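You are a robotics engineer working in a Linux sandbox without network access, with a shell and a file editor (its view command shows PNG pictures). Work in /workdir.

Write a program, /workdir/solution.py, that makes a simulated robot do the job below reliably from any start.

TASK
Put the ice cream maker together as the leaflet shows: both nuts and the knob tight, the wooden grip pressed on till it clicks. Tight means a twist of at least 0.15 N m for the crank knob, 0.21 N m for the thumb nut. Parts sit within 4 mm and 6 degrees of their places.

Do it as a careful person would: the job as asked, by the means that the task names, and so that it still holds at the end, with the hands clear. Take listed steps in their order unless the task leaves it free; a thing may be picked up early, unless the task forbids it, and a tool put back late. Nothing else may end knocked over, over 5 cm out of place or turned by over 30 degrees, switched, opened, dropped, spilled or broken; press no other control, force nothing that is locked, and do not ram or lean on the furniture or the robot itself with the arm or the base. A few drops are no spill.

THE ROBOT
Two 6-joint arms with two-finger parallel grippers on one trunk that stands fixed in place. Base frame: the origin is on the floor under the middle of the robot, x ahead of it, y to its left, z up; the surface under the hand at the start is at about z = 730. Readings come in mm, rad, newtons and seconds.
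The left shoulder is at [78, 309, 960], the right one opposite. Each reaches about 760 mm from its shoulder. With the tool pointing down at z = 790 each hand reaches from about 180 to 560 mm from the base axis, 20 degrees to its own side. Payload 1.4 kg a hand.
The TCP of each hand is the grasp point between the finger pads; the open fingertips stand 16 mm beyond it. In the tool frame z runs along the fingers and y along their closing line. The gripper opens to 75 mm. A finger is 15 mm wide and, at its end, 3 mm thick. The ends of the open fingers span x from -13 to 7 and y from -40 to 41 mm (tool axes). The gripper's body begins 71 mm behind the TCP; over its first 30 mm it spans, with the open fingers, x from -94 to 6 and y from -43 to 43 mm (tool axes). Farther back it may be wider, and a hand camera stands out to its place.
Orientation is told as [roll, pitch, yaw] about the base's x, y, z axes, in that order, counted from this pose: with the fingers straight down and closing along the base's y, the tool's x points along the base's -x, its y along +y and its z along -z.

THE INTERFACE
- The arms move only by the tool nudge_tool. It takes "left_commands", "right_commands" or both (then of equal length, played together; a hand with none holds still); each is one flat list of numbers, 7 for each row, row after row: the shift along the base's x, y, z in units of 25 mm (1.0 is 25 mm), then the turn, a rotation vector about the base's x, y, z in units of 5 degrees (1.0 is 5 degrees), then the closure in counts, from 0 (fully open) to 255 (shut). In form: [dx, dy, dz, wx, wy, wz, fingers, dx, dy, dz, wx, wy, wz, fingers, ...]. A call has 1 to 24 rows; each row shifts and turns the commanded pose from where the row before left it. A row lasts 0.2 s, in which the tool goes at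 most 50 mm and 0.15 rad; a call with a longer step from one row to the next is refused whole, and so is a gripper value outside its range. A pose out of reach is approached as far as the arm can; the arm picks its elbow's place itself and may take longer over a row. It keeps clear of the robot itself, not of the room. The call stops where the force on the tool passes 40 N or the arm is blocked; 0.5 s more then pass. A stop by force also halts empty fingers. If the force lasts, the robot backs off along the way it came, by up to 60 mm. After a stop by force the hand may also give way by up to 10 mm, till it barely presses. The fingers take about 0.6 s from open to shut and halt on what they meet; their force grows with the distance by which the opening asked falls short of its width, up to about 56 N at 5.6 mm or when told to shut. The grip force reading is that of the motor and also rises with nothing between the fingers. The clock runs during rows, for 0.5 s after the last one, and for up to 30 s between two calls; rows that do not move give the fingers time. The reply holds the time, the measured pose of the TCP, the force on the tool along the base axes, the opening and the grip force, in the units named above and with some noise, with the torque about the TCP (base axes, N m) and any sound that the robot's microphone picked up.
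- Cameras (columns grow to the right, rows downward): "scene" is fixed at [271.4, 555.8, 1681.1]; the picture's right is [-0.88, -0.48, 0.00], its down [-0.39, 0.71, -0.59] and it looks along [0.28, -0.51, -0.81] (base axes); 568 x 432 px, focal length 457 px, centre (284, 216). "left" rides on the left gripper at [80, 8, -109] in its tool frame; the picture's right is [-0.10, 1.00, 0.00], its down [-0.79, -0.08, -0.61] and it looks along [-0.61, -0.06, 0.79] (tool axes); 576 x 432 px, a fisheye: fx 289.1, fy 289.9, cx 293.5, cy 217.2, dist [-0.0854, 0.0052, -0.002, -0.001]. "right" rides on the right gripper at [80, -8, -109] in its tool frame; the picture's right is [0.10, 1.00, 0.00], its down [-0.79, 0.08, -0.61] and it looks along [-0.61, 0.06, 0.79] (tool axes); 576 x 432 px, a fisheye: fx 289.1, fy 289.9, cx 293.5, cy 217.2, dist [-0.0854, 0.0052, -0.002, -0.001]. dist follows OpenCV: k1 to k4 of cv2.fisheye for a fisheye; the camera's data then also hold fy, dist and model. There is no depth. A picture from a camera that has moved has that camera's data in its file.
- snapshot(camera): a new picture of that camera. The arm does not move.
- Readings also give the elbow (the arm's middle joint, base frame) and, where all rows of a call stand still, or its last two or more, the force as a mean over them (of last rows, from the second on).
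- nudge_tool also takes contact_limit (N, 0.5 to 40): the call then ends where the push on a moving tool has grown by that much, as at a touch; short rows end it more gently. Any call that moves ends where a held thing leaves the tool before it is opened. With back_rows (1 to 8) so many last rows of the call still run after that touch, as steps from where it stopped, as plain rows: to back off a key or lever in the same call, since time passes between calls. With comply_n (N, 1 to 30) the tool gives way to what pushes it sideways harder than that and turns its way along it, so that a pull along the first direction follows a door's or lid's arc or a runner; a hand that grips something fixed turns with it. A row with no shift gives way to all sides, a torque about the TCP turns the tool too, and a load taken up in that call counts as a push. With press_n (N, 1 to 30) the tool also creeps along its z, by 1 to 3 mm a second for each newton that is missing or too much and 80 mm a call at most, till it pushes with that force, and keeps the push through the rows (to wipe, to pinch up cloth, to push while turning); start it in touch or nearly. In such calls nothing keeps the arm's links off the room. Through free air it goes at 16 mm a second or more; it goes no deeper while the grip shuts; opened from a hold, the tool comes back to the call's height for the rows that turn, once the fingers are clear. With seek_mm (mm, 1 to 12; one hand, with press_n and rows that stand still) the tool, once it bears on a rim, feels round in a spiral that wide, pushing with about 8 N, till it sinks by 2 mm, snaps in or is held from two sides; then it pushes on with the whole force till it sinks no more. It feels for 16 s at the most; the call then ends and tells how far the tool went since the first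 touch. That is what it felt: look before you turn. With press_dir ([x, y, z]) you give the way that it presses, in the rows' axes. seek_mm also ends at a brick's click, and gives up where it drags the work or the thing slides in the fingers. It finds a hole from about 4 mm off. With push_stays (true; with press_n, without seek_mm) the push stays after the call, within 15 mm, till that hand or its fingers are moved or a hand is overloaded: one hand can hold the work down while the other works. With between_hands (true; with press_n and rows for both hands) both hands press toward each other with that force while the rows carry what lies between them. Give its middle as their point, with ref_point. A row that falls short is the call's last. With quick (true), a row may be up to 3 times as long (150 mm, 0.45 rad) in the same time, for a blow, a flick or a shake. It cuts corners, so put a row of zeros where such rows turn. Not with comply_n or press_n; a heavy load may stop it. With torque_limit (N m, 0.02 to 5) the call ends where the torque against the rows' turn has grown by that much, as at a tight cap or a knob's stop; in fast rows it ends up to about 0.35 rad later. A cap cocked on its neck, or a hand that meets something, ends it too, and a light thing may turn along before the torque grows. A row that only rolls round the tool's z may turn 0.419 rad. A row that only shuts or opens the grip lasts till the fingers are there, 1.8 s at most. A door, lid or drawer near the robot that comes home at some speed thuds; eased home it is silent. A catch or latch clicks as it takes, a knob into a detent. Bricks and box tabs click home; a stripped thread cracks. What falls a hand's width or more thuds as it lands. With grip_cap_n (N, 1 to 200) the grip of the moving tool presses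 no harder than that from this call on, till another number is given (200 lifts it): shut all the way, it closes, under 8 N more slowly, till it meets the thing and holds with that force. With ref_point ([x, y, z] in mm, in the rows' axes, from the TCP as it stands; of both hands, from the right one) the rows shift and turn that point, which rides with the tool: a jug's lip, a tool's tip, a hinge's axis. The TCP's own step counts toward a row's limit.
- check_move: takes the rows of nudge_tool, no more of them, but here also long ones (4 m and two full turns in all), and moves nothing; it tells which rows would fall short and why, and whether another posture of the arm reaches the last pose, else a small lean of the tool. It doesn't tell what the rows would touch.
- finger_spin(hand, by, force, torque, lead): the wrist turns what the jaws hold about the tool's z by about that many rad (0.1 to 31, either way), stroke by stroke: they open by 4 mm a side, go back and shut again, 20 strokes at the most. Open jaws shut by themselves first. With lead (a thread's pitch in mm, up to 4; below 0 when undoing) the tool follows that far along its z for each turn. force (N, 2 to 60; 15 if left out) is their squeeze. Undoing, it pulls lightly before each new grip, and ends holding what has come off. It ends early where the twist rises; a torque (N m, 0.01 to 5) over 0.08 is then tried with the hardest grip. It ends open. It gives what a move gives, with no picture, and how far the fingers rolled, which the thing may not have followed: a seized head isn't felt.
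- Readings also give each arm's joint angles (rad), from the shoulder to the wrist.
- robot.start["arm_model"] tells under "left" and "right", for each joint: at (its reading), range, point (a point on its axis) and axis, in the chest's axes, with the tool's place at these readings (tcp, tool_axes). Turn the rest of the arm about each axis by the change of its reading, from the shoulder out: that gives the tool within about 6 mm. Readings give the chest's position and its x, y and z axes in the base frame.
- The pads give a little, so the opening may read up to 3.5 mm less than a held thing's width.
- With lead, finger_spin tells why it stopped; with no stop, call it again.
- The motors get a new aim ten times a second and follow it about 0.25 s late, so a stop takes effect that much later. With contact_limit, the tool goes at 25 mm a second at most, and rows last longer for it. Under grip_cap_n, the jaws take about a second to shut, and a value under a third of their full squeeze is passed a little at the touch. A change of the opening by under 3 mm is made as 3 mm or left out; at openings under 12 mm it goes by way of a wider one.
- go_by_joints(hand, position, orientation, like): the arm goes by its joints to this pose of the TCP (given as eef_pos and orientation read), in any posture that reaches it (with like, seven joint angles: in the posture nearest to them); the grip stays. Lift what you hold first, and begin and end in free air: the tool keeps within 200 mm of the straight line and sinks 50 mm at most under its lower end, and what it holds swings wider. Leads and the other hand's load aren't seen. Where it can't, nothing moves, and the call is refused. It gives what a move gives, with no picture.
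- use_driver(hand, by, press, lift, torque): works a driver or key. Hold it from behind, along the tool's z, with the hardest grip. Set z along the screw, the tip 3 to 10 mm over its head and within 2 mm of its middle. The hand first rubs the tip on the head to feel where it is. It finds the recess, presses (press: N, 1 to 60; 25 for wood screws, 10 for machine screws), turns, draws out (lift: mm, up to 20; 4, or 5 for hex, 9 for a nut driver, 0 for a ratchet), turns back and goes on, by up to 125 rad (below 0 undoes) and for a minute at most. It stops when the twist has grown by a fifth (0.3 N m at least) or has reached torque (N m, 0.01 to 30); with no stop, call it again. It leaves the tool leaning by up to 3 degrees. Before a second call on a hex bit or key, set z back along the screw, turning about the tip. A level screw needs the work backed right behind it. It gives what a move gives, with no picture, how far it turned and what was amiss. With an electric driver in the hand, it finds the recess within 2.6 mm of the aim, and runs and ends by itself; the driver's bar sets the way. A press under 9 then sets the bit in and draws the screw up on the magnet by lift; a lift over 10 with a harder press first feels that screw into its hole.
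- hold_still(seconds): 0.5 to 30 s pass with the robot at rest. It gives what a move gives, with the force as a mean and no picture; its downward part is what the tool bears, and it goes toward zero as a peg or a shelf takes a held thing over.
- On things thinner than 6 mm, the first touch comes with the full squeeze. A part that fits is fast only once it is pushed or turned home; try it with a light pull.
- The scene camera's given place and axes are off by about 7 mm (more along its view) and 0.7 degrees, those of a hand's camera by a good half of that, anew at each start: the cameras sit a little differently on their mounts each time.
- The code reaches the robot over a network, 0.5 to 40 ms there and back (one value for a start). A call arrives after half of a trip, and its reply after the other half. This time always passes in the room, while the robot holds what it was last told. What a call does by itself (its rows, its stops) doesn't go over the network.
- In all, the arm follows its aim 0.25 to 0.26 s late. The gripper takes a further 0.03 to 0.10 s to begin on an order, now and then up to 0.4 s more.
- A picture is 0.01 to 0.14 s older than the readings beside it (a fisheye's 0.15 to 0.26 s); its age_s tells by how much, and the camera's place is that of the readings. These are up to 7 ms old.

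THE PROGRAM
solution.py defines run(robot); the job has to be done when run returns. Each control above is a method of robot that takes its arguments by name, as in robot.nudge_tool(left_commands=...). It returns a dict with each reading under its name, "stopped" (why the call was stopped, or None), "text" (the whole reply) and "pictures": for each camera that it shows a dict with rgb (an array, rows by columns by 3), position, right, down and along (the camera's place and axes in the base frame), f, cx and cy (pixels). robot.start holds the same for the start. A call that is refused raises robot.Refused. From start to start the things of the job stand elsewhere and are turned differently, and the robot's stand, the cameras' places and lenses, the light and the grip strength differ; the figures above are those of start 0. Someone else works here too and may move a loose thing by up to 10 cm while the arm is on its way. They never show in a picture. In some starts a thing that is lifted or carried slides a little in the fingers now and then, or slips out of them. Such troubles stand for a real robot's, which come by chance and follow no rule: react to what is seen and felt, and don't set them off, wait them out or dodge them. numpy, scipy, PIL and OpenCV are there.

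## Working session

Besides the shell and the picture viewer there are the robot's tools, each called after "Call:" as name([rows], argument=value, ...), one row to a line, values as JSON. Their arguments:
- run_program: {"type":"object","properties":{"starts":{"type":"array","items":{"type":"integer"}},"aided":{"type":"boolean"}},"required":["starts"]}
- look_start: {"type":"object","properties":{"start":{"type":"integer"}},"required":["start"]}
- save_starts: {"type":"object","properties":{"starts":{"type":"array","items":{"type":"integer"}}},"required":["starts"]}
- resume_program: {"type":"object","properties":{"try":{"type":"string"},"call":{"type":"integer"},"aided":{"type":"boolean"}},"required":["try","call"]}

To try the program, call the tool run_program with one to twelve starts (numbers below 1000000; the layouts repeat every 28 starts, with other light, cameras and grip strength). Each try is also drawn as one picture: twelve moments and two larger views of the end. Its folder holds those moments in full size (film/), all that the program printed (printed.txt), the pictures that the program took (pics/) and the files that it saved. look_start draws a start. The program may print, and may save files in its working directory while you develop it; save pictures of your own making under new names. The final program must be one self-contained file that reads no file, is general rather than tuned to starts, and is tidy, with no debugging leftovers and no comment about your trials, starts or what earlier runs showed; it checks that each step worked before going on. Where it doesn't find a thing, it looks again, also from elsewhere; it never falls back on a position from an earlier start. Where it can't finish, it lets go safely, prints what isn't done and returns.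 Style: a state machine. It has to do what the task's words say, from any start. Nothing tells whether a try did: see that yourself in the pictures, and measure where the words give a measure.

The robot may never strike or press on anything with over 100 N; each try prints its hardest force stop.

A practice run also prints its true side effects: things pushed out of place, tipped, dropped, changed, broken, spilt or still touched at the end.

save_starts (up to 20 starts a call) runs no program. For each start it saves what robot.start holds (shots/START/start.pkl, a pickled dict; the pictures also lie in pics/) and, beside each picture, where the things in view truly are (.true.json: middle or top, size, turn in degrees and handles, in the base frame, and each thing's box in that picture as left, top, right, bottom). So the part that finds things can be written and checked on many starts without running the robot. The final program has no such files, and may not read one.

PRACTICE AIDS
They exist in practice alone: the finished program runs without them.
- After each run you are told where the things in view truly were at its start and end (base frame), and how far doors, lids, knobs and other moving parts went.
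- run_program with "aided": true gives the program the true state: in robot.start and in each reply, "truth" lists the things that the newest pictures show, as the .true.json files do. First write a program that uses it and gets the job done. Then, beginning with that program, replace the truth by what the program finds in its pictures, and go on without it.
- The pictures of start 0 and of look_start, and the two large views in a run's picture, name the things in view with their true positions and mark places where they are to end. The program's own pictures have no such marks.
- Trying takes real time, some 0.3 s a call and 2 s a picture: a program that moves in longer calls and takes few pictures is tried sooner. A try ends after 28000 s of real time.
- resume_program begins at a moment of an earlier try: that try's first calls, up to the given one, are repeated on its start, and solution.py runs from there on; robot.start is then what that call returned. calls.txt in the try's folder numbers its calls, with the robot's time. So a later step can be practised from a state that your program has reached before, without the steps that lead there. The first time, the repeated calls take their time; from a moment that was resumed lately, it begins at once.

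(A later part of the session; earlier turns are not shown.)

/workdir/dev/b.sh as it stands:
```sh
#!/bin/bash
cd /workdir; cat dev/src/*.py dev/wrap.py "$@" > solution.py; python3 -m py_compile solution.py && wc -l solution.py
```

```bash
cd /workdir; cat dev/src/60_arms.py dev/src/70_world.py
```

```text
# -------------------------------------------------------------------- arms

ROW_SHIFT, ROW_TURN = 45.0, 0.14
STRAIGHT_ELBOW = np.arctan2(-FOREARM[0], FOREARM[2])
STIFFNESS = vec(80, 80, 80, 10, 10, 6.5) * 1000
FRICTION = vec(0.25, 0.8, 0.5, 0.55, 0.5, 0.3) * DEG


class Arm:
    """One arm. Poses and joints are true ones; aim and motors are the motors' angles."""

    def __init__(self, rig, name, side):
        self.rig, self.name, self.side = rig, name, side
        self.offsets, self.mount = np.zeros(6), nominal_mount(side)
        self.closure, self.held_width, self.trim = 0, 0.0, np.zeros(6)
        self.take_readings()
        self.aim = self.motors

    def take_readings(self):
        """Takes the joint readings, made finer with the reading of the tool's pose."""
        q, position, angles, self.opening, self.force, self.torque = (
            np.array(self.rig.readings[f"{self.name}_{key}"], float) for key in
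            ("joint angles", "eef_pos", "orientation", "gripper_width", "ft_force", "torque"))
        q, self.opening = np.delete(q, 2), float(self.opening)
        T = pose(position, Rotation.from_euler("xyz", angles).as_matrix() @ FINGERS_DOWN)
        weights = vec(5, 5, 5, 1000, 1000, 1000)
        J = weights[:, None] * jacobian(self.side, q, position)
        miss = weights * np.concatenate(difference(T, forward(self.side, q)))
        self.motors = q + np.linalg.solve(J.T @ J + 1e6 * np.eye(6), J.T @ miss)

    @property
    def joints(self):
        q = self.motors + self.offsets
        return q + sag(self.side, q, self.motors - self.aim)

    @property
    def pose(self):
        return self.pose_at(self.joints)

    def pose_at(self, q):
        return self.rig.stand @ forward(self.side, q)

    def leeway(self, q):
        """How far these angles are from the joints' ends and from a straight elbow."""
        motors = q - self.offsets
        return min(*motors - JOINT_LOW, *JOINT_HIGH - motors, motors[2] - STRAIGHT_ELBOW - 10 * DEG)

    def angles_for(self, T, leeway=0.0):
        """The joint angles for this pose of the tool, or None if it is out of reach."""
        q = inverse_kinematics(self.side, inverse(self.rig.stand) @ T)
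        return q if q is not None and self.leeway(q) >= leeway else None

    def within_reach(self, T):
        """The tool's pose, leaning outward a little if the arm cannot reach it otherwise."""
        axis = unit(np.cross(T[:3, 3] - arm_base(self.side), UP))
        leaning = (moved(T, turn=axis * lean * DEG) for lean in range(0, 13, 2))
        return next((other for other in leaning if self.angles_for(other, 3 * DEG) is not None), T)

    def motors_for(self, goal):
        """The motors' angles for true joint angles or for a pose of the tool."""
        q = goal if goal.ndim == 1 else self.angles_for(goal)
        if q is None:
            raise Setback(f"a pose is out of the {self.name} arm's reach")
        return q - self.offsets - sag(self.side, q)

    def rows(self, aims):
        poses = [forward(self.side, q) for q in (self.aim, *aims)]
        steps = [difference(b, a) for a, b in zip(poses, poses[1:])]
        return [float(v) for shift, turn in steps for v in (*shift / 25, *turn / (5 * DEG), self.closure)]

    def send(self, aims, **options):
        """Takes the motors through these angles, one in each row."""
        for start in range(0, len(aims), 24):
            batch = aims[start:start + 24]
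            stopped = self.rig.call("nudge_tool", **{f"{self.name}_commands": self.rows(batch)}, **options)
            self.aim = self.motors if stopped else batch[-1]
            if stopped:
                raise Setback(f"the {self.name} arm was stopped: {stopped}")

    def paced(self, aims, speed):
        """Rows along a line through these angles that start and end gently."""
        aims = np.array([self.aim, *aims])
        aims = np.vstack([aims[:1], *[np.linspace(a, b, 5)[1:] for a, b in zip(aims, aims[1:])]])
        poses = [forward(self.side, q) for q in aims]
        steps = [difference(b, a) for a, b in zip(poses, poses[1:])]
        spans = np.cumsum([0] + [max(length(s) / ROW_SHIFT, length(t) / ROW_TURN, 1e-6) for s, t in steps])
        count = int(spans[-1] / speed) + 3
        paces = np.minimum(np.minimum(np.arange(1, count + 1), np.arange(count, 0, -1)), 2.5)
        at = np.cumsum(paces) / paces.sum() * spans[-1]
        return list(np.column_stack([np.interp(at, spans, column) for column in aims.T]))

    def swing(self, *path, speed=1.0):
        """Goes by the joints through these true angles."""
        self.send(self.paced([self.motors_for(q) + self.trim for q in path], speed))

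    def aims_along(self, *poses):
        """Aims along straight lines of the tool, each ahead of its joint by the friction."""
        start = self.pose
        path, slack = [self.motors], self.motors - self.motors_for(self.joints)
        for a, b in zip((start, *poses), poses):
            shift, turn = difference(b, a)
            count = int(max(length(shift) / 8, length(turn) / 0.05)) + 1
            path += [self.motors_for(between(a, b, k / count)) + slack for k in range(1, count + 1)]
        path = np.array(path)
        ahead = np.tanh((path[1:] - path[np.maximum(np.arange(len(path) - 1) - 1, 0)]) / (0.15 * DEG))
        return path[1:] + self.trim + FRICTION * ahead

    def glide(self, *poses, speed=0.25, lead=0.0):
        """Takes the tool along straight lines through these poses."""
        self.send(self.paced(self.aims_along(*poses) + lead, speed))

    def push(self, force):
        """Adds this force to what the tool bears on."""
        self.send(self.paced([self.aim + self.give(force)], 0.25))

    def relax(self):
        """Stops pushing."""
        self.trim = np.zeros(6)
        self.send(self.paced([self.motors], 0.25))

    def settle(self, T, within, tries=4, speed=0.25):
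        """Takes the tool to this pose through free air, and corrects till it is this near."""
        for _ in range(tries):
            self.glide(T, speed=speed)
            self.trim = np.clip(self.trim + 0.5 * (self.angles_for(T, -1) - self.joints), -4 * DEG, 4 * DEG)
            shift, turn = difference(T, self.pose)
            if length(shift * (1, 1, 0.6)) < within and length(turn) < within * 0.7 * DEG:
                return

    def give(self, force=(0, 0, 0), torque=(0, 0, 0), at=None):
        """How far the aim has to lead the motors for this force and torque (N mm) at a point."""
        point = apply(inverse(self.rig.stand), self.pose[:3, 3] if at is None else at)
        return jacobian(self.side, self.joints, point).T @ np.r_[force, torque] / STIFFNESS

    def ask_width(self, width):
        """The fingers go to this width with the next rows."""
        self.closure = float(np.clip(255 * (1 - width / 75), 0, 255))

    def grip(self, width, force=200.0):
        """Opens to this width, or shuts with this force."""
        self.ask_width(width)
        self.send([self.aim] * 2, grip_cap_n=force)

    def look(self):
        self.rig.call("hold_still", seconds=0.5)
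        shot = self.rig.robot.snapshot(camera=self.name)["pictures"][self.name]
        return Picture(shot["rgb"], Lens(shot), self.side, self.joints, self.opening,
                       self.pose, self.pose @ self.mount)


class Rig:
    """The robot with its newest readings. Its stand levels the base frame with the table."""

    def __init__(self, robot):
        self.robot, self.readings, self.stand = robot, robot.start, pose()
        self.arms = [Arm(self, "left", 1), Arm(self, "right", -1)]

    def other(self, arm):
        return self.arms[arm is self.arms[0]]

    def call(self, control, **arguments):
        try:
            self.readings = getattr(self.robot, control)(**arguments)
        except self.robot.Refused as refusal:
            raise Setback(f"{control} was refused: {refusal}") from None
        for arm in self.arms:
            arm.take_readings()
        return self.readings["stopped"]


# ------------------------------------------------------------------- world

@dataclass(eq=False)
class Part:
    """A part and its pose in the frame of its carrier: a hand, another part or none."""
    shape: Shape
    local: np.ndarray
    carrier: object = None
    fitted: bool = False
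    lost: bool = False

    @property
    def pose(self):
        return self.local if self.carrier is None else self.carrier.pose @ self.local

    def put(self, T, carrier):
        self.carrier = carrier
        self.local = T if carrier is None else inverse(carrier.pose) @ T

    @property
    def skin(self):
        return apply(self.pose, self.shape.mesh.skin(4))


def balls(points, radius):
    return np.column_stack([points, np.full(len(points), radius)])


@lru_cache(None)
def hand_balls(opening):
    """The hand, its camera and its wrist as balls in the tool frame."""
    return np.vstack([balls(fingers(opening).skin(6), 4), balls(PALM.skin(14), 10),
                      [(80, 0, -112, 30), (45, 0, -110, 25), (15, 0, -100, 25), (-44, 0, -166, 48)]])


def arm_balls(arm, q, on_hand):
    """The arm at these angles as balls, with those that its hand bears."""
    T, points, _ = chain(arm.side, q)
    links = np.vstack([np.linspace(points[2], points[3], 5), points[3:5].mean(0)])
    links = apply(arm.rig.stand, np.vstack([apply(T, on_hand[:, :3]), links]))
    return np.column_stack([links, np.r_[on_hand[:, 3], [48] * 6]])


SHELL = unit(np.array([way for way in itertools.product((-1.0, 0, 1), repeat=3) if any(way)]))


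def skin_of(body):
    """Points on the surface of these balls."""
    big = body[body[:, 3] > 10]
    return np.vstack([body[:, :3], (big[:, None, :3] + big[:, None, 3:] * SHELL).reshape(-1, 3)])


def arm_skin(arm, q):
    return skin_of(arm_balls(arm, q, hand_balls(round(arm.opening))))


class Space:
    """The room that one arm has to move in, with its fingers and its load."""

    def __init__(self, arm, points, opening, load=None):
        self.arm, self.tree = arm, cKDTree(points, balanced_tree=False)
        self.on_hand = hand_balls(round(opening))
        if load is not None:
            self.on_hand = np.vstack([self.on_hand, balls(apply(load.local, load.shape.mesh.skin(9)), 4)])

    def clearance(self, q):
        """The gap to the nearest thing. Fingers and load may come down to the table."""
        body = arm_balls(self.arm, q, self.on_hand)
        gaps = body[:, 2] - TABLE
        gaps[(body[:, 3] < 5) & (gaps > 2)] += 20
        for chosen, reach in ((body[:, 3] <= 10, 42), (body[:, 3] > 10, 80)):
            distances = self.tree.query(body[chosen, :3], distance_upper_bound=reach)[0]
            gaps[chosen] = np.minimum(gaps[chosen], distances)
        return min((gaps - body[:, 3]).min(), 32)

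    def station(self, choices):
        """Of these rows of tool poses, the one that suits the arm best: its cost and its index."""
        ranked, best = [], (np.inf, None)
        for index, poses in enumerate(choices):
            angles = list(itertools.takewhile(lambda q: q is not None, (
                self.arm.angles_for(T, 2 * DEG) for T in poses)))
            if len(angles) == len(poses):
                tight = max(0, 1 - min(map(self.arm.leeway, angles)) / (14 * DEG))
                ranked.append((2 * tight ** 2 + 0.2 * angles[0][5] ** 2, index, angles))
        for cost, index, angles in sorted(ranked):
            if cost >= best[0]:
                break
            gap = min(map(self.clearance, angles))
            if gap > 0:
                best = min(best, (cost + 3 * max(0, 1 - gap / 15) ** 2, index))
        return best

    def lowest(self, q):
        return apply(self.arm.pose_at(q), self.on_hand[:, :3])[:, 2].min()

    def vias(self, start, goal, count=160):
        """Joint angles strewn above and around the direct way."""
        arm, chance = self.arm, np.random.default_rng(0)
        low, high = sorted(arm.pose_at(q)[2, 3] for q in (start, goal))
        for size in np.linspace(0, 1, count) ** 1.5:
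            T = arm.pose_at(start + np.clip(chance.uniform(-0.5, 1.5), 0, 1) * (goal - start))
            shift = chance.normal(0, 130 * size, 3)
            shift[2] = chance.uniform(low, max(high + 60, TABLE + 400)) - T[2, 3]
            via = arm.angles_for(arm.within_reach(moved(T, shift)))
            if via is not None:
                yield via

    def path(self, goal, dread):
        """The joint angles that lead to the goal at the least cost, clear of everything.

        The cost is the way's length, weighted by the function dread of the tool's place.
        The gap to other things may be narrow at the two ends only.
        """
        ends, vias = [self.arm.joints, goal], list(self.vias(self.arm.joints, goal))
        places, gaps = np.array([self.arm.pose_at(q)[:3, 3] for q in ends]), vec(*map(self.clearance, ends))
        floor = min(TABLE + 40, *[self.lowest(q) - 3 for q in ends])

        def is_free(q):
            needed = min(margin, *gaps - 3 + margin / 120 * length(places - self.arm.pose_at(q)[:3, 3]))
            return self.clearance(q) >= needed and self.lowest(q) > floor

        @lru_cache(None)
        def is_open(a, b, margin):
            count = int(spans[a, b] / 20) + 1
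            shares = (np.random.default_rng(0).permutation(count) + 0.5) / count
            return all(is_free(nodes[a] + share * (nodes[b] - nodes[a])) for share in shares)

        for margin in (24, 15, 7):
            nodes = np.array([*ends, *filter(is_free, vias)])
            spans = abs(nodes[:, None] - nodes) @ vec(500, 500, 450, 280, 200, 130)
            points = np.array([self.arm.pose_at(q)[:3, 3] for q in nodes])
            costs = (80 + spans) * sum(dread(points[:, None] * share + points * (1 - share)) for share in (0.2, 0.5, 0.8))
            for _ in range(1500):
                before, route = dijkstra(costs, indices=1, return_predecessors=True)[1], [0]
                while route[-1] > 1 or route == [0]:
                    route.append(before[route[-1]])
                if route[-1] < 0:
                    break
                shut = next((leg for leg in zip(route, route[1:]) if not is_open(*sorted(leg), margin)), None)
                if shut is None:
                    return nodes[route[1:]]
                costs[shut] = costs[shut[::-1]] = np.inf
        raise Setback(f"the {self.arm.name} arm finds no free way")


class World:
    """What is known of the table, the parts and the other things in the room."""

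    def __init__(self, rig):
        self.rig, self.parts = rig, []
        self.table, self.clutter = None, np.zeros((0, 3))

    def part(self, shape):
        return next(part for part in self.parts if part.shape is shape)

    def load_of(self, arm):
        return next((part for part in self.parts if part.carrier is arm), None)

    def scenery(self, *but):
        return [(part.shape.mesh, part.pose) for part in self.parts if part not in but and not part.lost]

    def loose(self):
        return [part for part in self.parts if part.carrier is None and part.shape is not TUB]

    def assembly(self):
        return [part for part in self.parts if part.carrier is self.part(TUB) or part.shape is TUB]

    def without(self, parts):
        """The world as it would be without these parts."""
        world, parts = copy(self), list(parts)
        world.parts = [part for part in self.parts if part not in parts]
        return world

    def obstacles(self, *but):
        points = [part.skin for part in self.parts if part not in but]
        return np.vstack([*points, skin_of(balls(self.clutter, 35))])

    def space(self, arm, opening, but=(), more=()):
        """The room for this arm and its load among the things, and among more points."""
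        load = self.load_of(arm)
        return Space(arm, np.vstack([self.obstacles(load, *but), *more]), opening, None if load in but else load)

    def on_table(self, points):
        """How far these points lie within the table's edge."""
        inside = TABLE_TOP.mesh.vertices.max(0) - abs(apply(inverse(self.table), points))
        return inside[..., :2].min(-1)

    def peril(self, points):
        """How bad it would be to lose a thing at these points: worse from high up and near the table's edge."""
        return 1 + (points[..., 2] - TABLE) / 40 * np.interp(self.on_table(points), (0, 200), (3, 1))

    def level(self, plane, pictures):
        """Changes the base frame so that this pose's plane becomes the table top."""
        change = upright((*plane[:2, 3], TABLE), yaw_of(plane)) @ inverse(plane)
        self.rig.stand = change @ self.rig.stand
        self.table, self.clutter = change @ self.table, apply(change, self.clutter)
        for picture in pictures:
            picture.tool, picture.camera = change @ picture.tool, change @ picture.camera
        for part in self.parts:
            part.local = change @ part.local

    def find_table(self, pictures):
        _, T = next(Overview(pictures, [], (-150, -900), (1400, 1100), 8).candidates(TABLE_TOP, 1))
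        result = fit(TABLE_TOP.mesh, T, spread(6, 6, 1, 0.7), pictures)
        if result.support < 0.25:
            raise Setback("the table is not found")
        self.table = result.pose
        self.level(self.table, pictures)

    def find_parts(self, pictures):
        """Checks that the things on the table are where they were, and seeks the lost ones."""
        for part in self.parts:
            if part.carrier is None and not part.lost:
                scenery = self.scenery(part)
                views = views_of(part.shape, part.pose, pictures, scenery, 6)
                part.lost = len(views) > 2 and fit(part.shape.mesh, part.pose, spread(3, 2, 0.3, 3), views, scenery).support < 0.25
        corners = apply(self.table, TABLE_TOP.mesh.vertices)[:, :2]
        overview = Overview(pictures, self.scenery(), np.maximum(corners.min(0), (100, -750)),
                            np.minimum(corners.max(0), (950, 850)))
        for part in self.parts:
            taken = [T[:3, 3] for _, T in self.scenery()]
            result = part.lost and overview.find(part.shape, self.scenery(), spread(2.5, 2.5, 0.3, 4), taken)
            if result:
                part.put(result.pose, None)
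                part.lost = False

    def level_on_parts(self, pictures):
        """Takes the plane that the parts stand on for the table top."""
        found = [part for part in self.parts if not part.lost]
        feet = np.array([(part.pose @ inverse(part.shape.rest))[:3, 3] for part in found])
        middle = feet.mean(0)
        level, height = (feet - middle)[:, :2], (feet - middle)[:, 2]
        slope = np.linalg.solve(level.T @ level + 200 ** 2 * np.eye(2), level.T @ height)
        self.level(pose(middle, rot((slope[1], -slope[0], 0))), pictures)
        over = self.clutter[(self.clutter[:, 2] > TABLE + 15) & (length(self.clutter - middle) < 1200)]
        self.clutter = over[cKDTree(np.vstack([part.skin for part in found])).query(over)[0] > 25]
```

```bash
cd /workdir; cat dev/src/72_handling.py dev/src/75_plans.py dev/src/25_shapes.py; ls runs | tail; ls runs/033_start6 | head -80
```

```text
# ---------------------------------------------------------------- handling

FINGERTIP = FINGER_SECTIONS[0][0]


@dataclass(eq=False)
class Grasp:
    """A pose of the tool in a part's frame, and the part's width there."""
    tool: np.ndarray
    width: float
    cost: float

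    @property
    def opening(self):
        return min(self.width + 28, 75)


def pinch(point, depth, yaw, lean):
    """The tool's pose with its fingertips this far past the point."""
    return pose(point, tool_axes(yaw * DEG, lean * DEG)) @ pose((0, 0, depth - FINGERTIP))


def pinches(width, point, depth, leans, yaws=(0,), frame=pose(), cost=0.0):
    """Grasps at a point with each of these leans and yaws, the first ones at the least cost."""
    return [Grasp(frame @ pinch(point, depth - abs(lean) / 20, yaw, lean), width,
                  cost + rank / len(leans) + abs(wrap(yaw, 180)) / 100)
            for rank, lean in enumerate(leans) for yaw in yaws]


def turns(T, period):
    """The pose after each turn about its z by this period, or by small steps if that is 0."""
    return [T @ pose(rotation=rot_z(angle)) for angle in np.arange(0, 6.28, period or 15 * DEG)]


@dataclass(eq=False)
class Handling:
    """How a shape is taken, and where it goes.

    The grasps hold after each turn by grasp_period too; the spare ones only serve to
    move the part on the table. The seat is a place in the host's frame, and the part
    fits there after each turn by seat_period. It goes down to it by travel, from as far
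    aside as catch and as far askew as spin. A light push leaves it at stop over the seat,
    give or take slack. A threaded part is then screwed on till it bears the twist, in N m.
    """
    grasps: list
    grasp_period: float
    force: float
    host: Shape
    seat: tuple
    seat_period: float
    travel: float
    catch: float
    spin: float = 0.0
    stop: float = 0.0
    slack: float = 4.0
    twist: float = 0.0
    lift: float = 45.0
    spares: tuple = ()


HANDLING = {
    CAN: Handling(
        [grasp for y in (49, -49) for grasp in pinches(3, (0, y, 131), 9, (20, 30, 10, 45, 0, 60))],
        0, force=60, host=TUB, seat=(0, 0, 12), seat_period=0, travel=140, catch=3),
    DASHER: Handling(
        pinches(13.6, (0, 0, 178), 12, (30, 20, 45, 60, 75)),
        0, force=50, host=CAN, seat=(0, 0, 4), seat_period=0, travel=141, catch=2, slack=2.5, lift=70),
    LID: Handling(
        pinches(32, (0, 0, 21), 7, (20, 30, 10, 40, 0)),
        0, force=50, host=CAN, seat=(0, 0, 137), seat_period=0, travel=91, catch=1.4),
    FRAME: Handling(
        pinches(35.8, (0, 0, 18), 7, (20, 10, 30, 0, 40), (0, 18, -18, 36, -36)),
        np.pi, force=55, host=TUB, seat=(0, 0, 181), seat_period=np.pi, travel=59, catch=1.4, spin=0.6 * DEG),
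    NUT: Handling(
        pinches(27.7, (0, 0, 9.5), 6, (0, 10, 20, 30, 40)),
        0, force=35, host=TUB, seat=(STUD_X, 0, 190.4), seat_period=0, travel=10.6, catch=1.3,
        stop=8.2, slack=1.2, twist=0.21),
    BUSHING: Handling(
        pinches(30, (0, 0, 6), 4, (10, 20, 0, 30, 40)),
        0, force=35, host=DASHER, seat=(0, 0, 192.7), seat_period=0, travel=31.3, catch=1),
    CRANK: Handling(
        pinches(22.9, (0, 0, 7), 5, (10, 20, 0, 30, 40), (0, 180)),
        2 * np.pi, force=50, host=DASHER, seat=(0, 0, 202.4), seat_period=np.pi / 2, travel=21.6, catch=1.3,
        spin=6 * DEG, lift=55, spares=pinches(7.8, (CRANK_PIN_X, 0, 24), 9, (20, 40), range(0, 360, 30), cost=2)),
    KNOB: Handling(
        pinches(23.6, (0, 0, 8.5), 6.5, (0, 10, 20, 30, 40)),
        0, force=35, host=DASHER, seat=(0, 0, 213.4), seat_period=0, travel=10.6, catch=1.2,
        stop=8.2, slack=1.2, twist=0.15),
    GRIP: Handling(
        pinches(22, (-2, 0, 12), 8, (0, -10, 10, 25, 40), (0, 180), inverse(GRIP.rest)),
        2 * np.pi, force=45, host=CRANK, seat=(CRANK_PIN_X, 0, 8.7), seat_period=0, travel=26.8, catch=1.8,
        stop=4, slack=6, spares=pinches(52, (0, 0, 11), 8, (20, 30, 40), (90, -90), inverse(GRIP.rest), cost=2)),
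}
TUB_GRASPS = [Grasp(turned @ pose((0, 87.7, 149.3), rot_x(-3.8 * DEG)) @ pinch((0, 0, 0), 20 + lean / 6, yaw, lean),
                    11.6, lean / 40)
              for lean in (0, 15, 30, 45, 60) for yaw in (0, 180) for turned in turns(pose(), 20 * DEG)]
PITCH, PIN_DEPTH = 1.25, 10
DROOP = pose((-0.9, 0, 2.5), rot_y(10 * DEG))
PIN_GRASPS = [pinch((CRANK_PIN_X, 0, 22), PIN_DEPTH, 180 + yaw, lean) for yaw in range(-60, 61, 10) for lean in (90, 98)]
HEAD_PUSHES = [[turned @ pinch((0, 0, 52), 0, 0, lean) for turned in turns(pose(), 0)] for lean in (0, 10, 20, 30)]


# ------------------------------------------------------------------- plans

@dataclass
class Transfer:
    """An arm takes a part with the tool at pick, and lets go of it with the tool at drop."""
    part: Part
    arm: Arm
    grasp: Grasp
    pick: np.ndarray
    drop: np.ndarray
    seats: bool = False

    def __post_init__(self):
        self.end = self.drop @ inverse(self.pick) @ self.part.pose


@dataclass
class Site:
    """A pose of the tub at which the arm can screw on the nuts and the knob."""
    arm: Arm
    pose: np.ndarray
    reached: bool = False


def seats_of(world, part, site):
    """The places where the part belongs. The crank is to point at the hand that will hold it."""
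    handling = HANDLING[part.shape]
    host = world.part(handling.host).pose
    if part.shape is NUT:
        seats = [levelled(turned @ pose(handling.seat)) for turned in turns(host, np.pi)]
        others = [other for other in world.assembly() if other.shape is NUT and other is not part]
        return [seat for seat in seats if all(apart(seat, other.pose) > 50 for other in others)]
    seat = levelled(host @ pose(handling.seat))
    if part.shape is CRANK:
        wanted = bearing(arm_base(-site.arm.side) - seat[:3, 3])
        return [upright(seat[:3, 3], wanted + wrap(yaw_of(seat) - wanted, handling.seat_period))]
    return [seat]


def table_stations(arm, handling, tool):
    return [raised(tool, handling.lift), raised(tool, 4)]


def seat_stations(arm, handling, tool):
    low = raised(tool, handling.stop + 1)
    poses = [raised(tool, handling.travel + 4), raised(low, 3), arm.within_reach(raised(tool, handling.travel + 25))]
    if handling.twist:
        poses += [spun(low, low[:3, 3], -angle * DEG) for angle in (45, 90, 135)]
    return poses


def holds(world, part, poses, stations, among, narrower=0):
    """For each (arm, grasp) that suits the part in one of these poses: the cost and the tool's pose."""
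    handling, found = HANDLING[part.shape], {}
    space = lru_cache(None)(lambda arm, opening: world.space(arm, opening, but=[part]))
    for arm, grasp in among:
        tools = [T @ grasp.tool for T in poses]
        tools = [tool for tool in tools if arm.angles_for(tool) is not None]
        if tools:
            cost, index = space(arm, grasp.opening - narrower).station([stations(arm, handling, tool) for tool in tools])
            if index is not None:
                found[arm, grasp] = cost + grasp.cost, tools[index]
    return found


def picks_at(world, part, T, among=None):
    handling = HANDLING[part.shape]
    among = itertools.product(world.rig.arms, [*handling.grasps, *handling.spares]) if among is None else among
    return holds(world, part, turns(T, handling.grasp_period), table_stations, among)


def seating_holds(part, site, arms):
    handling = HANDLING[part.shape]
    return [(site.arm, handling.grasps[0])] if handling.twist else list(itertools.product(arms, handling.grasps))


def seatings(world, part, site):
    """The holds with which the part can be set in its place."""
    period = 2 * np.pi if part.shape is CRANK else HANDLING[part.shape].seat_period
    poses = [turned for seat in seats_of(world, part, site) for turned in turns(seat, period)]
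    return holds(world, part, poses, seat_stations, seating_holds(part, site, world.rig.arms), narrower=16)


def cheapest(part, picks, drops, seats=False):
    key = min((key for key in picks if key in drops), key=lambda key: picks[key][0] + drops[key][0], default=None)
    return key and Transfer(part, *key, picks[key][1], drops[key][1], seats)


def intrudes(points, zone, margin=28):
    """Whether a thing with these points comes near the zone."""
    return np.isfinite(zone.query(points, distance_upper_bound=margin)[0]).any(-1)


APRON = Mesh(lathe((145, 0), (145, 10)))


def tubs_way(world, site):
    """The zone that the tub passes on its way to the site, with room for the hands there."""
    way = [between(world.part(TUB).pose, site.pose, share) for share in np.linspace(0, 1, 12)]
    return cKDTree(np.vstack([apply(site.pose, APRON.skin(20)), *[apply(T, TUB.mesh.skin(20)) for T in way]]))


def free_spots(world, part, zone, arms):
    """Poses of the part on free table outside the zone and within these arms' reach, the handiest first."""
    shape, handling = part.shape, HANDLING[part.shape]
    yaws = np.arange(0, handling.grasp_period - 0.01, 30 * DEG) if handling.grasp_period else [yaw_of(part.pose)]
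    spots = np.array([lying(shape, upright((x, y, 0), yaw))
                      for x in range(140, 680, 20) for y in range(-760, 761, 20) for yaw in yaws])
    radii = np.array([length(spots[:, :2, 3] - arm_base(arm.side)[:2]) for arm in arms]).min(0)
    keep = (radii > 200) & (radii < 680) & (world.on_table(spots[:, :3, 3]) > 35)
    spots, radii = spots[keep], radii[keep]
    skin = shape.mesh.skin(12)
    points = skin[::len(skin) // 60 + 1] @ spots[:, :3, :3].transpose(0, 2, 1) + spots[:, None, :3, 3]
    gaps = cKDTree(world.obstacles(part)[::3, :2]).query(points[..., :2], distance_upper_bound=70)[0].min(1)
    edges = world.on_table(points).min(1)
    costs = (length(spots[:, :2, 3] - part.pose[:2, 3]) / 300 + np.maximum(radii - 400, 0) / 80
             + np.maximum(70 - gaps, 0) / 20 + np.maximum(70 - edges, 0) / 40)
    keep = (gaps > 28) & (edges > 20) & ~intrudes(points, zone, 50)
    return spots[keep][costs[keep].argsort()]


def plan_moving(world, part, zone, picks, wanted):
    """The transfer by one of the picks to a free spot outside the zone, and a wanted pick from there."""
    period = HANDLING[part.shape].grasp_period or 45 * DEG

    def reaching(keys, spot):
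        return [(arm, grasp) for arm, grasp in keys
                if any(arm.angles_for(turned @ grasp.tool, 2 * DEG) is not None for turned in turns(spot, period))]

    spots = free_spots(world, part, zone, {arm for arm, _ in wanted}) if picks and wanted else []
    tried = (spot for spot in spots[:4000] if reaching(wanted, spot) and reaching(picks, spot))
    for spot in itertools.islice(tried, 150):
        drops = picks_at(world, part, spot, picks)
        onward = drops and picks_at(world, part, spot, wanted)
        if onward:
            return [cheapest(part, picks, drops), cheapest(part, onward, onward)]
    return None


def plan_putting_down(world, part):
    """The transfer of a held part to a free spot nearby."""
    hold = part.carrier, Grasp(inverse(part.local), part.carrier.opening, 0)
    for spot in free_spots(world, part, cKDTree(world.part(TUB).skin), hold[:1])[:300]:
        for _, drop in picks_at(world, part, spot, [hold]).values():
            return Transfer(part, *hold, part.carrier.pose, drop)
    return None


def first_step(world, site, part, plan, zone, patience=2):
    """The first transfer of the plan for a part, or one that takes a hindering part out of its way."""
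    transfers = plan(world)
    if transfers or not patience:
        return transfers and transfers[0]
    transfers = plan(world.without(other for other in world.loose() if other is not part))
    if not transfers:
        return None
    needed = [skin_of(arm_balls(step.arm, step.arm.angles_for(tool), hand_balls(round(step.grasp.opening))))
              for step in transfers for tool in (step.pick, step.drop)]
    needed = cKDTree(np.vstack([*needed, apply(transfers[0].end, part.shape.mesh.skin(12))]))
    hindering = [other for other in world.loose() if other is not part and intrudes(other.skin, needed)]
    return plan_clearing(world, site, hindering, cKDTree(np.vstack([zone.data, needed.data])), patience - 1)


def plan_clearing(world, site, parts, zone, patience=2):
    """A transfer towards taking these parts out of the zone, best to where they can be fitted from."""
    def plan(world):
        picks = picks_at(world, part, part.pose)
        arms = world.rig.arms if part.shape in (CRANK, GRIP) else [site.arm]
        return (plan_moving(world, part, zone, picks, seating_holds(part, site, arms))
                or plan_moving(world, part, zone, picks, picks))

    for depth, part in itertools.product(range(patience + 1), parts):
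        transfer = first_step(world, site, part, plan, zone, depth)
        if transfer:
            return transfer
    return None


def plan_fitting(world, site, part):
    """The next transfer towards fitting the part."""
    def plan(world):
        picks, drops = picks_at(world, part, part.pose), seatings(world, part, site)
        direct = cheapest(part, picks, drops, seats=True)
        return [direct] if direct else plan_moving(world, part, zone, picks, drops)

    zone = cKDTree(world.part(TUB).skin)
    return first_step(world, site, part, plan, zone)


def is_workable(world, site, leeway):
    """Whether the site's arm can turn the nuts and the knob there, and the other can reach the crank."""
    arm, centre = site.arm, site.pose[:3, 3]
    for x, height in ((0, 256), (STUD_X, 220), (-STUD_X, 220)):
        point = apply(site.pose, (x, 0, height))
        outward = bearing(point - arm_base(arm.side))
        if any(arm.angles_for(pose(point, tool_axes(outward + roll * DEG)), leeway) is None for roll in (-50, 0, 50)):
            return False
    across = bearing(centre - arm_base(-arm.side))
    holder = pose(centre + 240 * UP - 45 * heading(across), tool_axes(across, np.pi / 2))
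    return world.rig.other(arm).angles_for(holder, 5 * DEG + leeway) is not None


def site_as_it_stands(world):
    """The tub's present place as a site, or None if it will not do."""
    sites = [Site(arm, world.part(TUB).pose, reached=True) for arm in world.rig.arms]
    return next((site for site in sites
                 if is_workable(world, site, 1.5 * DEG) and world.on_table(site.pose[:3, 3]) > 55), None)


def choose_site(world):
    """The place for the tub that takes the least clearing, dragging and handing over."""
    tub, best = world.part(TUB).pose, (np.inf, None)
    skins = [part.skin[::5] for part in world.loose()]
    for arm, radius, angle in itertools.product(world.rig.arms, range(270, 350, 10), np.arange(-60, 61, 4) * DEG):
        centre = arm_base(arm.side) * (1, 1, 0) + TABLE * UP + radius * heading(angle)
        turn = wrap(angle + np.pi / 2 - yaw_of(tub), np.pi)
        site = Site(arm, upright(centre, yaw_of(tub) + turn))
        if world.on_table(centre) < 78 or not is_workable(world, site, 5 * DEG):
            continue
        way = tubs_way(world, site)
        cost = (sum(intrudes(skin, way) for skin in skins) + 5 * intrudes(world.clutter, way)
                + apart(tub, site.pose) / 120 + max(0, 110 - world.on_table(centre)) / 40
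                + apart(site.pose, pose(arm_base(-arm.side))) / 100)
        best = min(best, (cost, site), key=lambda choice: choice[0])
    if best[1] is None:
        raise Setback("no place is found for the tub")
    return best[1]


def plan_drag(world, site):
    """The hold on the tub's wall that takes it farthest towards the site, in a list."""
    tub, best = world.part(TUB), (-np.inf, None)
    way = [between(tub.pose, site.pose, share) for share in np.linspace(0, 1, 9)]
    for arm in world.rig.arms:
        at_tub = world.space(arm, TUB_GRASPS[0].opening)
        on_way = world.space(arm, TUB_GRASPS[0].width, but=world.assembly())
        for grasp in TUB_GRASPS:
            pick = tub.pose @ grasp.tool
            angles = list(itertools.takewhile(lambda q: q is not None, (
                arm.angles_for(T @ grasp.tool, 4 * DEG) for T in way)))
            leading = unit((pick - tub.pose)[:2, 3]) @ unit((site.pose - tub.pose)[:2, 3])
            bonus = 1.5 * leading - grasp.cost
            if len(angles) < 3 or len(angles) + bonus <= best[0]:
                continue
            count = len(list(itertools.takewhile(lambda q: on_way.clearance(q) > 20, angles)))
            merit = count + bonus - at_tub.station([[raised(pick, 50), pick]])[0] / 2
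            if count >= 3 and merit > best[0]:
                best = merit, [Transfer(tub, arm, grasp, pick, way[count - 1] @ grasp.tool)]
    return best[1]


def plan_bringing_tub(world, site):
    """The next transfer towards having the tub at the site."""
    zone = tubs_way(world, site)
    in_the_way = [part for part in world.loose() if intrudes(part.skin, zone)]
    if in_the_way:
        return plan_clearing(world, site, in_the_way, zone)
    return first_step(world, site, world.part(TUB), lambda world: plan_drag(world, site), zone)


# ------------------------------------------------------------------ shapes

FINGER_SECTIONS = [(15.7, -5.8, 0, 2.85), (-10.7, -29.5, 0.9, 7.45),
                   (-49.2, -62, 3.25, 23.4), (-66, -90, 4, 23.5)]
PALM = Mesh(box((-94, 7), (-62, 62), (-80, -58)), box((-72, -14), (-30, 30), (-150, -80)))


@lru_cache(None)
def fingers(opening):
    return Mesh(*[loft([rectangle((back, 6), side * (opening / 2 + vec(inner, outer)), z)
                        for z, back, inner, outer in FINGER_SECTIONS]) for side in (1, -1)])


def ring(*profile, **options):
    return lathe(*profile, hollow=True, **options)


def square(half, z):
    return rectangle((-half, half), (-half, half), z)


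@dataclass(eq=False)
class Shape:
    """A kind of part, with its underside at z = 0.

    It looks the same after a turn by period, or after any turn if that is 0.
    It is searched for by its outline at the height level, and by its tint
    against the table: redness, blueness and brightness. On the table it lies
    in the pose rest.
    """
    name: str
    mesh: Mesh
    period: float
    level: float
    tint: tuple
    rest: np.ndarray = field(default_factory=pose)


STUD_X, CRANK_PIN_X = 108.0, 72.3

TUB = Shape("tub", Mesh(
    ring((85.1, 0), (95, 149.3), (83.2, 149.3), (73.8, 11.2), (73.8, 0), sides=18, phase=0),
    ring((66.4, 11.2), (66.4, 33.2), (61, 33.2), (51.1, 19), (51.1, 11.2), sides=24),
    lathe((74, 0), (74, 11), sides=18, phase=0),
    *around(2, loft([rectangle((93.6, x), (-17.35, 17.35), z)
                     for x, z in ((100.6, 128.4), (100.6, 171.7), (123.8, 171.7), (123.8, 180))]),
            lathe((4, 180), (4, 199.8), (2.8, 201), sides=16, x=STUD_X))), np.pi, 180, (-0.3, -0.15, -0.6))
CAN = Shape("can", Mesh(lathe((50, 0), (50, 145), (47.9, 145), (47.9, 2))), 0, 145, (0, 0, -0.5))
DASHER = Shape("dasher", Mesh(
    lathe((9.6, 0), (9.6, 14.3), (6.8, 14.3), (6.8, 202.4), sides=20),
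    loft([square(4.4, 202.4), square(4.4, 211.8), square(3.2, 215)]),
    lathe((2.7, 215), (2.7, 224), sides=12),
    *around(4, box((6, 44.1), (-2.6, 2.6), (0, 5.3)), box((6, 44.1), (-2.6, 2.6), (105.2, 110.1))),
    *around(2, box((32.6, 44.1), (-2.55, 2.55), (5.3, 105.2)),
            box((-1.2, 1.2), (20.1, 29.85), (5.3, 105.2)))), np.pi, 110, (0, 0, -0.3))
LID = Shape("lid", Mesh(ring((54, 0), (54, 11.8), (16, 11.8), (16, 28), (7.5, 28), (7.5, 0))),
            0, 13, (0, 0, 0))
FRAME = Shape("top frame", Mesh(
    ring((17.9, 9.4), (17.9, 24.5), (15, 27.7), (7.7, 27.7), (7.7, 9.4), sides=24),
    box((-123.9, 123.9), (-17.9, 17.9), (0, 9.4)),
    *around(2, loft([rectangle((17.5, x), (-2.8, 2.8), z) for x, z in ((80, 9.4), (17.6, 21.3))]),
            lathe((4.8, 9.3), (4.8, 9.5), sides=16, x=STUD_X))), np.pi, 9, (-0.35, -0.15, -0.6))
NUT = Shape("thumb nut", Mesh(ring((7.9, 0), (7.9, 5.2), (13.86, 5.2), (13.86, 14), (3.9, 14), (3.9, 0),
                                   sides=24)), 0, 13, (0.2, -0.7, -0.3))
BUSHING = Shape("bushing", Mesh(ring((15.04, 0), (15.04, 8.9), (7.2, 8.9), (7.2, 0), sides=24)),
                0, 9, (0, -0.05, 0.3))
CRANK = Shape("crank", Mesh(
    loft([square(11.45, 0), square(11.45, 11), square(4.8, 11), square(4.8, 0)], hollow=True),
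    box((11.45, 81.6), (-7.5, 7.5), (0, 8.7)),
    lathe((3.9, 8.7), (3.9, 34.2), (2.6, 35.5), sides=12, x=CRANK_PIN_X)), 2 * np.pi, 9, (0.65, 0, -0.8))
KNOB = Shape("knob", Mesh(lathe((11.8, 0), (11.8, 14), (7.9, 19), sides=24)), 0, 13, (0, 0, -1.3))
GRIP = Shape("wooden grip", Mesh(lathe((4.5, 28), (4.5, 0), (11, 0), (11, 28), (13, 40), (11, 49), (6.5, 52),
                                       sides=24)), 2 * np.pi, 13, (0.2, -0.3, -0.1),
             pose((-26, 0, 11), rot_y(87 * DEG)))
TABLE_TOP = Shape("table", Mesh(box((-347, 347), (-598, 598), (-1, 0))), np.pi, 0, (0, 0, 0))
032_start0
032_start1
032_start10
032_start25
033_start0
033_start1
033_start10
033_start22
033_start25
033_start6
calls.txt
film
film.png
notes.txt
pics
printed.txt
rec.pkl
solution.py
state_1002.pkl
state_103.pkl
state_118.pkl
state_150.pkl
state_160.pkl
state_194.pkl
state_201.pkl
state_211.pkl
state_245.pkl
state_252.pkl
state_263.pkl
state_286.pkl
state_293.pkl
state_305.pkl
state_335.pkl
state_342.pkl
state_354.pkl
state_365.pkl
state_534.pkl
state_541.pkl
state_542.pkl
state_552.pkl
state_565.pkl
state_566.pkl
state_578.pkl
state_591.pkl
state_63.pkl
state_64.pkl
state_75.pkl
state_828.pkl
state_835.pkl
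state_848.pkl
state_865.pkl
state_872.pkl
state_873.pkl
state_885.pkl
state_903.pkl
state_910.pkl
state_911.pkl
state_925.pkl
state_93.pkl
state_944.pkl
state_957.pkl
state_967.pkl
state_972.pkl
state_973.pkl
state_986.pkl
state_991.pkl
state_992.pkl
```

```bash
cd /workdir; cat dev/ed.py; cat dev/m.py; python3 dev/m.py 033_start6 820 915 -s; bash dev/b.sh
```

```text
import glob
def _f(f): return glob.glob(f'/workdir/dev/src/{f}*')[0] if f[0].isdigit() else '/workdir/dev/'+f
def sub(f,a,b):
    f=_f(f); s=open(f).read(); assert s.count(a)==1,(f,s.count(a),a); open(f,'w').write(s.replace(a,b))
def cut(f,a,b,new):
    f=_f(f); s=open(f).read(); assert s.count(a)==1,(f,s.count(a),a); i=s.index(a); j=s.index(b,i+1) if b else len(s); open(f,'w').write(s[:i]+new+s[j:])
"""m.py run [from call] [to call] [-r keep rolls] [-t keep tub sightings]: compact notes"""
import sys,re,glob
a=[x for x in sys.argv[1:] if not x.startswith('-')]; d=sorted(glob.glob(f'/workdir/runs/{a[0]}*'),key=len)[0]
lo=int(a[1]) if len(a)>1 else 0; hi=int(a[2]) if len(a)>2 else 1e9; rolls=[]
def flush():
    global rolls
    if len(rolls)>5 and '-r' not in sys.argv: print(rolls[0]); print(f'   ..{len(rolls)-4} rolls'); print(*rolls[-3:],sep='\n')
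    elif rolls: print(*rolls,sep='\n')
    rolls=[]
for l in open(d+'/notes.txt'):
    m=re.match(r'\[(\d+) \d+s\](.*)',l)
    if not m: print(l.rstrip()[:200]); continue
    n=int(m[1]); t=re.sub(r'\s+',' ',m[2]).replace('[ ','[').replace(' ]',']').strip()
    t=re.sub(r'-?0\.(?=[ \]])','0',t).replace('the commanded pose is now the measured one','').replace('thumb nut','nut')
    if not lo<=n<=hi: continue
    if '-s' in sys.argv and t.startswith(('see','lower','roll','RELEASE','PLAN','INSERT','PUT_DOWN','SCREW','RECOVER','CHECK')) and 'NONE' not in t: continue
    if t.startswith('see tub') and 'NONE' not in t and '-t' not in sys.argv: continue
    if t.startswith('roll'): rolls.append(f'{n} {t}'); continue
    flush(); print(n,t[:170])
flush()
835 truth nut [108.2 0.9 191.] yaw -176.00 tilt 0
835 truth nut [-107.8 0.4 191.] yaw 116.00 tilt 0
835 FETCH bushing left lean 40 [414. -235.] -> [334. 151.]
852 see dasher 0.33/62 0.36/59 [-0.3 0 -0.4] [0.1 -0.3 -2.5] NONE
872 truth white bushing [0.9 0.5 208.5] yaw -180.00 tilt 0
873 FETCH crank right lean 40 [313. -178.] -> [338. 142.]
889 see dasher 0.00/0 0.00/0 [0 0 0] [0 0 0] NONE
895 see dasher 0.00/0 0.00/0 [0 0 0] [0 0 0] NONE
910 truth crank [-36.3 2.2 214.] yaw -180.00 tilt 11
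911 FETCH knob left lean 0 [280 359.] -> [342. 151.]
2399 solution.py
```

Call:
resume_program(try="033_start6", call=872, aided=true)

```text
start 6: the program ran to its end; ended at 1547 s after 211 calls; force stops 0; side effects: ice knob is still touched; picture: runs/034_start6/film.png
truly, at the start (base frame, mm): wooden tub middle [531.0, 171.0, 830.0], turned 89.0 degrees; cream can middle [347.0, 187.0, 802.0], turned -61.0 degrees; dasher middle [419.0, 382.0, 842.0], turned 6.0 degrees; can lid middle [349.0, 594.0, 744.0], turned 87.0 degrees; top frame middle [465.0, -81.0, 744.0], turned 163.0 degrees; white bushing middle [422.0, -246.0, 734.0], turned -169.0 degrees; crank middle [318.0, -209.0, 748.0], turned -85.0 degrees; thumb nut middle [433.0, -338.0, 737.0], turned 165.0 degrees; thumb nut middle [264.0, -28.0, 737.0], turned 123.0 degrees; crank knob middle [323.0, 78.0, 739.0], turned -39.0 degrees; wooden grip middle [491.0, -250.0, 742.0], turned 45.0 degrees
truly, at the end (base frame, mm): wooden tub middle [349.0, 146.0, 830.0], turned 62.0 degrees; cream can middle [348.0, 147.0, 814.0], turned -74.0 degrees; can lid middle [349.0, 147.0, 893.0], turned 14.0 degrees; top frame middle [349.0, 147.0, 925.0], turned -118.0 degrees; crank middle [331.0, 115.0, 962.0], turned -119.0 degrees; thumb nut middle [399.0, 242.0, 928.0], turned -114.0 degrees; crank knob middle [301.0, 357.0, 785.0], turned 95.0 degrees; wooden grip middle [491.0, -250.0, 742.0], turned 45.0 degrees
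calls 1083 wall 328 cpu 14 fitted 8 Setback: the crank's pin is out of reach. Setback: the crank's pin is out of reach. Setback: the crank's pin is out of reach. Setback: the crank's pin is out of reach.
```

```bash
cd /workdir; python3 dev/m.py 034_start6 | head -120
```

```text
0 RESUME 0.00 /workdir/runs/033_start6/state_872.pkl
872 PLAN
873 FETCH crank right lean 40 [313. -178.] -> [338. 142.]
876 see crank 0.58/305 [0.9 -1.5 0.8] [-0.5 -0.1 0]
883 see crank 0.49/310 0.51/311 [0.1 -0.4 -0.6] [-0.3 -0.3 0.4]
884 INSERT
888 see crank 0.45/306 0.45/306 [0.2 0.5 -0.2] [0.9 -0.2 -0.1]
888 see dasher 0.00/0 0.00/0 [0 0 0] [0 0 0] NONE
894 see crank 0.43/308 0.44/306 [0.2 0.1 0] [0 -0.1 -0.1]
894 see dasher 0.00/0 0.00/0 [0 0 0] [0 0 0] NONE
900 lower from 25.9 to 19.4 (0.0) in 3 [3.4 6.1] [1.7 -1. -0.1]
903 see crank 0.46/307 0.46/307 [0.1 -0.1 0.2] [0.1 0 -0.1]
903 see dasher 0.00/0 0.00/0 [0 0 0] [0 0 0] NONE
907 lower from 24.2 to 20.5 (0.0) in 2 [0.9 3.] [1. -0.7 0.2]
910 see crank 0.44/354 0.45/351 [0.7 0.9 -0.3] [-0.1 0 -0.3]
910 see dasher 0.00/0 0.00/0 [0 0 0] [0 0 0] NONE
916 lower from 23.9 to 11.5 (0.0) in 2 [-0.7 -2.2] [-0.6 0.2 -0.3]
919 see crank 0.43/355 0.43/352 [0.1 0 0] [0 0.1 -0.1]
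919 see dasher 0.00/0 0.00/0 [0 0 0] [0 0 0] NONE
926 lower from 17.6 to 9.9 (0.0) in 3 [1.9 1.7] [0.9 -0.8 0.1]
929 see crank 0.47/307 0.47/308 [-0.8 -0.7 0.3] [0.2 0.1 0.2]
929 see dasher 0.00/0 0.00/0 [0 0 0] [0 0 0] NONE
936 lower from 16.3 to 9.8 (0.0) in 3 [0.7 0.6] [0.7 -0.6 0.1]
939 see crank 0.46/307 0.46/354 [-0.1 -0.1 0] [-0.1 -0.1 0]
939 see dasher 0.00/0 0.00/0 [0 0 0] [0 0 0] NONE
942 lower from 14.5 to 10.5 (0.0) in 2 [0.4 0.5] [0.8 -0.5 -0.1]
945 see crank 0.46/353 0.47/356 [0.3 0.8 -0.2] [-0.2 0 -0.1]
945 see dasher 0.00/0 0.00/0 [0 0 0] [0 0 0] NONE
950 lower from 15.6 to 10.2 (0.0) in 3 [1.1 2.2] [1.1 -0.8 0.1]
953 see crank 0.49/357 0.50/359 [-0.5 -0.6 0.2] [0.1 -0.3 0.1]
953 see dasher 0.00/0 0.00/0 [0 0 0] [0 0 0] NONE
960 lower from 15.7 to -1.3 (0.0) in 3 [0.1 -0.3] [-0.1 -0.1 0.1]
964 CHECK
966 see crank 0.50/383 0.50/383 [2.2 -1.7 -0.9] [-0.2 -0.2 -0.9]
967 PLAN
967 truth crank [-35.8 1.3 214.] yaw -181.00 tilt 10
968 FETCH knob left lean 0 [280 359.] -> [343. 153.]
971 see knob 0.54/87 0.55/88 [-1.3 0.3 0.4] [0 0 0]
980 see knob 0.66/79 [0.8 0.2 0] [-0.9 0.3 0.1]
981 INSERT
981 at insert:2223 __init__:1987 pin_grasp:1948
981 PRINT Setback: the crank's pin is out of reach.
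981 RECOVER
985 PLAN
985 PUT_DOWN
988 see knob 0.65/79 [0 -0.1 0] [0 0 0]
995 lower from 6.7 to 0.2 (-2.0) in 3 [-1.1 0.1] [0.1 0.3 0]
1001 see knob 0.54/86 0.55/86 [-2.3 -0.8 -0.5] [0 0 0]
1002 PLAN
1002 FETCH knob left lean 0 [297. 359.] -> [343. 153.]
1005 see knob 0.62/87 [-0.8 0.1 0.2] [0 0 0]
1014 see knob 0.64/82 [0.6 0.2 0.8] [-0.3 0.5 0.1]
1015 INSERT
1015 at insert:2223 __init__:1987 pin_grasp:1948
1015 PRINT Setback: the crank's pin is out of reach.
1015 RECOVER
1019 PLAN
1019 PUT_DOWN
1022 see knob 0.64/81 [0.1 0 -0.1] [0.1 -0.1 0]
1029 lower from 6.6 to 0.1 (-2.0) in 3 [-1.9 -0.5] [0 0.4 -0.1]
1035 see knob 0.61/87 [-3.1 -0.6 0] [0 0 0]
1036 PLAN
1036 FETCH knob left lean 0 [295. 359.] -> [343. 153.]
1039 see knob 0.58/87 [-0.8 -0.2 0] [0 0.1 0]
1048 see knob 0.61/97 [0.1 0.1 0.2] [-0.6 0.5 0.1]
1049 INSERT
1049 at insert:2223 __init__:1987 pin_grasp:1948
1049 PRINT Setback: the crank's pin is out of reach.
1049 RECOVER
1053 PLAN
1053 PUT_DOWN
1056 see knob 0.62/97 [-0.1 -0.1 0.1] [-0.2 0.3 0]
1063 lower from 6.7 to 0.2 (-2.0) in 3 [-1.1 0.3] [0 0.2 -0.2]
1069 see knob 0.59/88 [-2.1 0.2 -0.1] [0 0.1 0]
1070 PLAN
1070 FETCH knob left lean 0 [297. 360] -> [343. 153.]
1073 see knob 0.56/88 [-0.1 -0.7 0.1] [0 0 0]
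1082 see knob 0.64/87 [-1. -0.3 0.4] [-0.6 0.5 0.1]
1083 INSERT
1083 at insert:2223 __init__:1987 pin_grasp:1948
1083 PRINT Setback: the crank's pin is out of reach.
```

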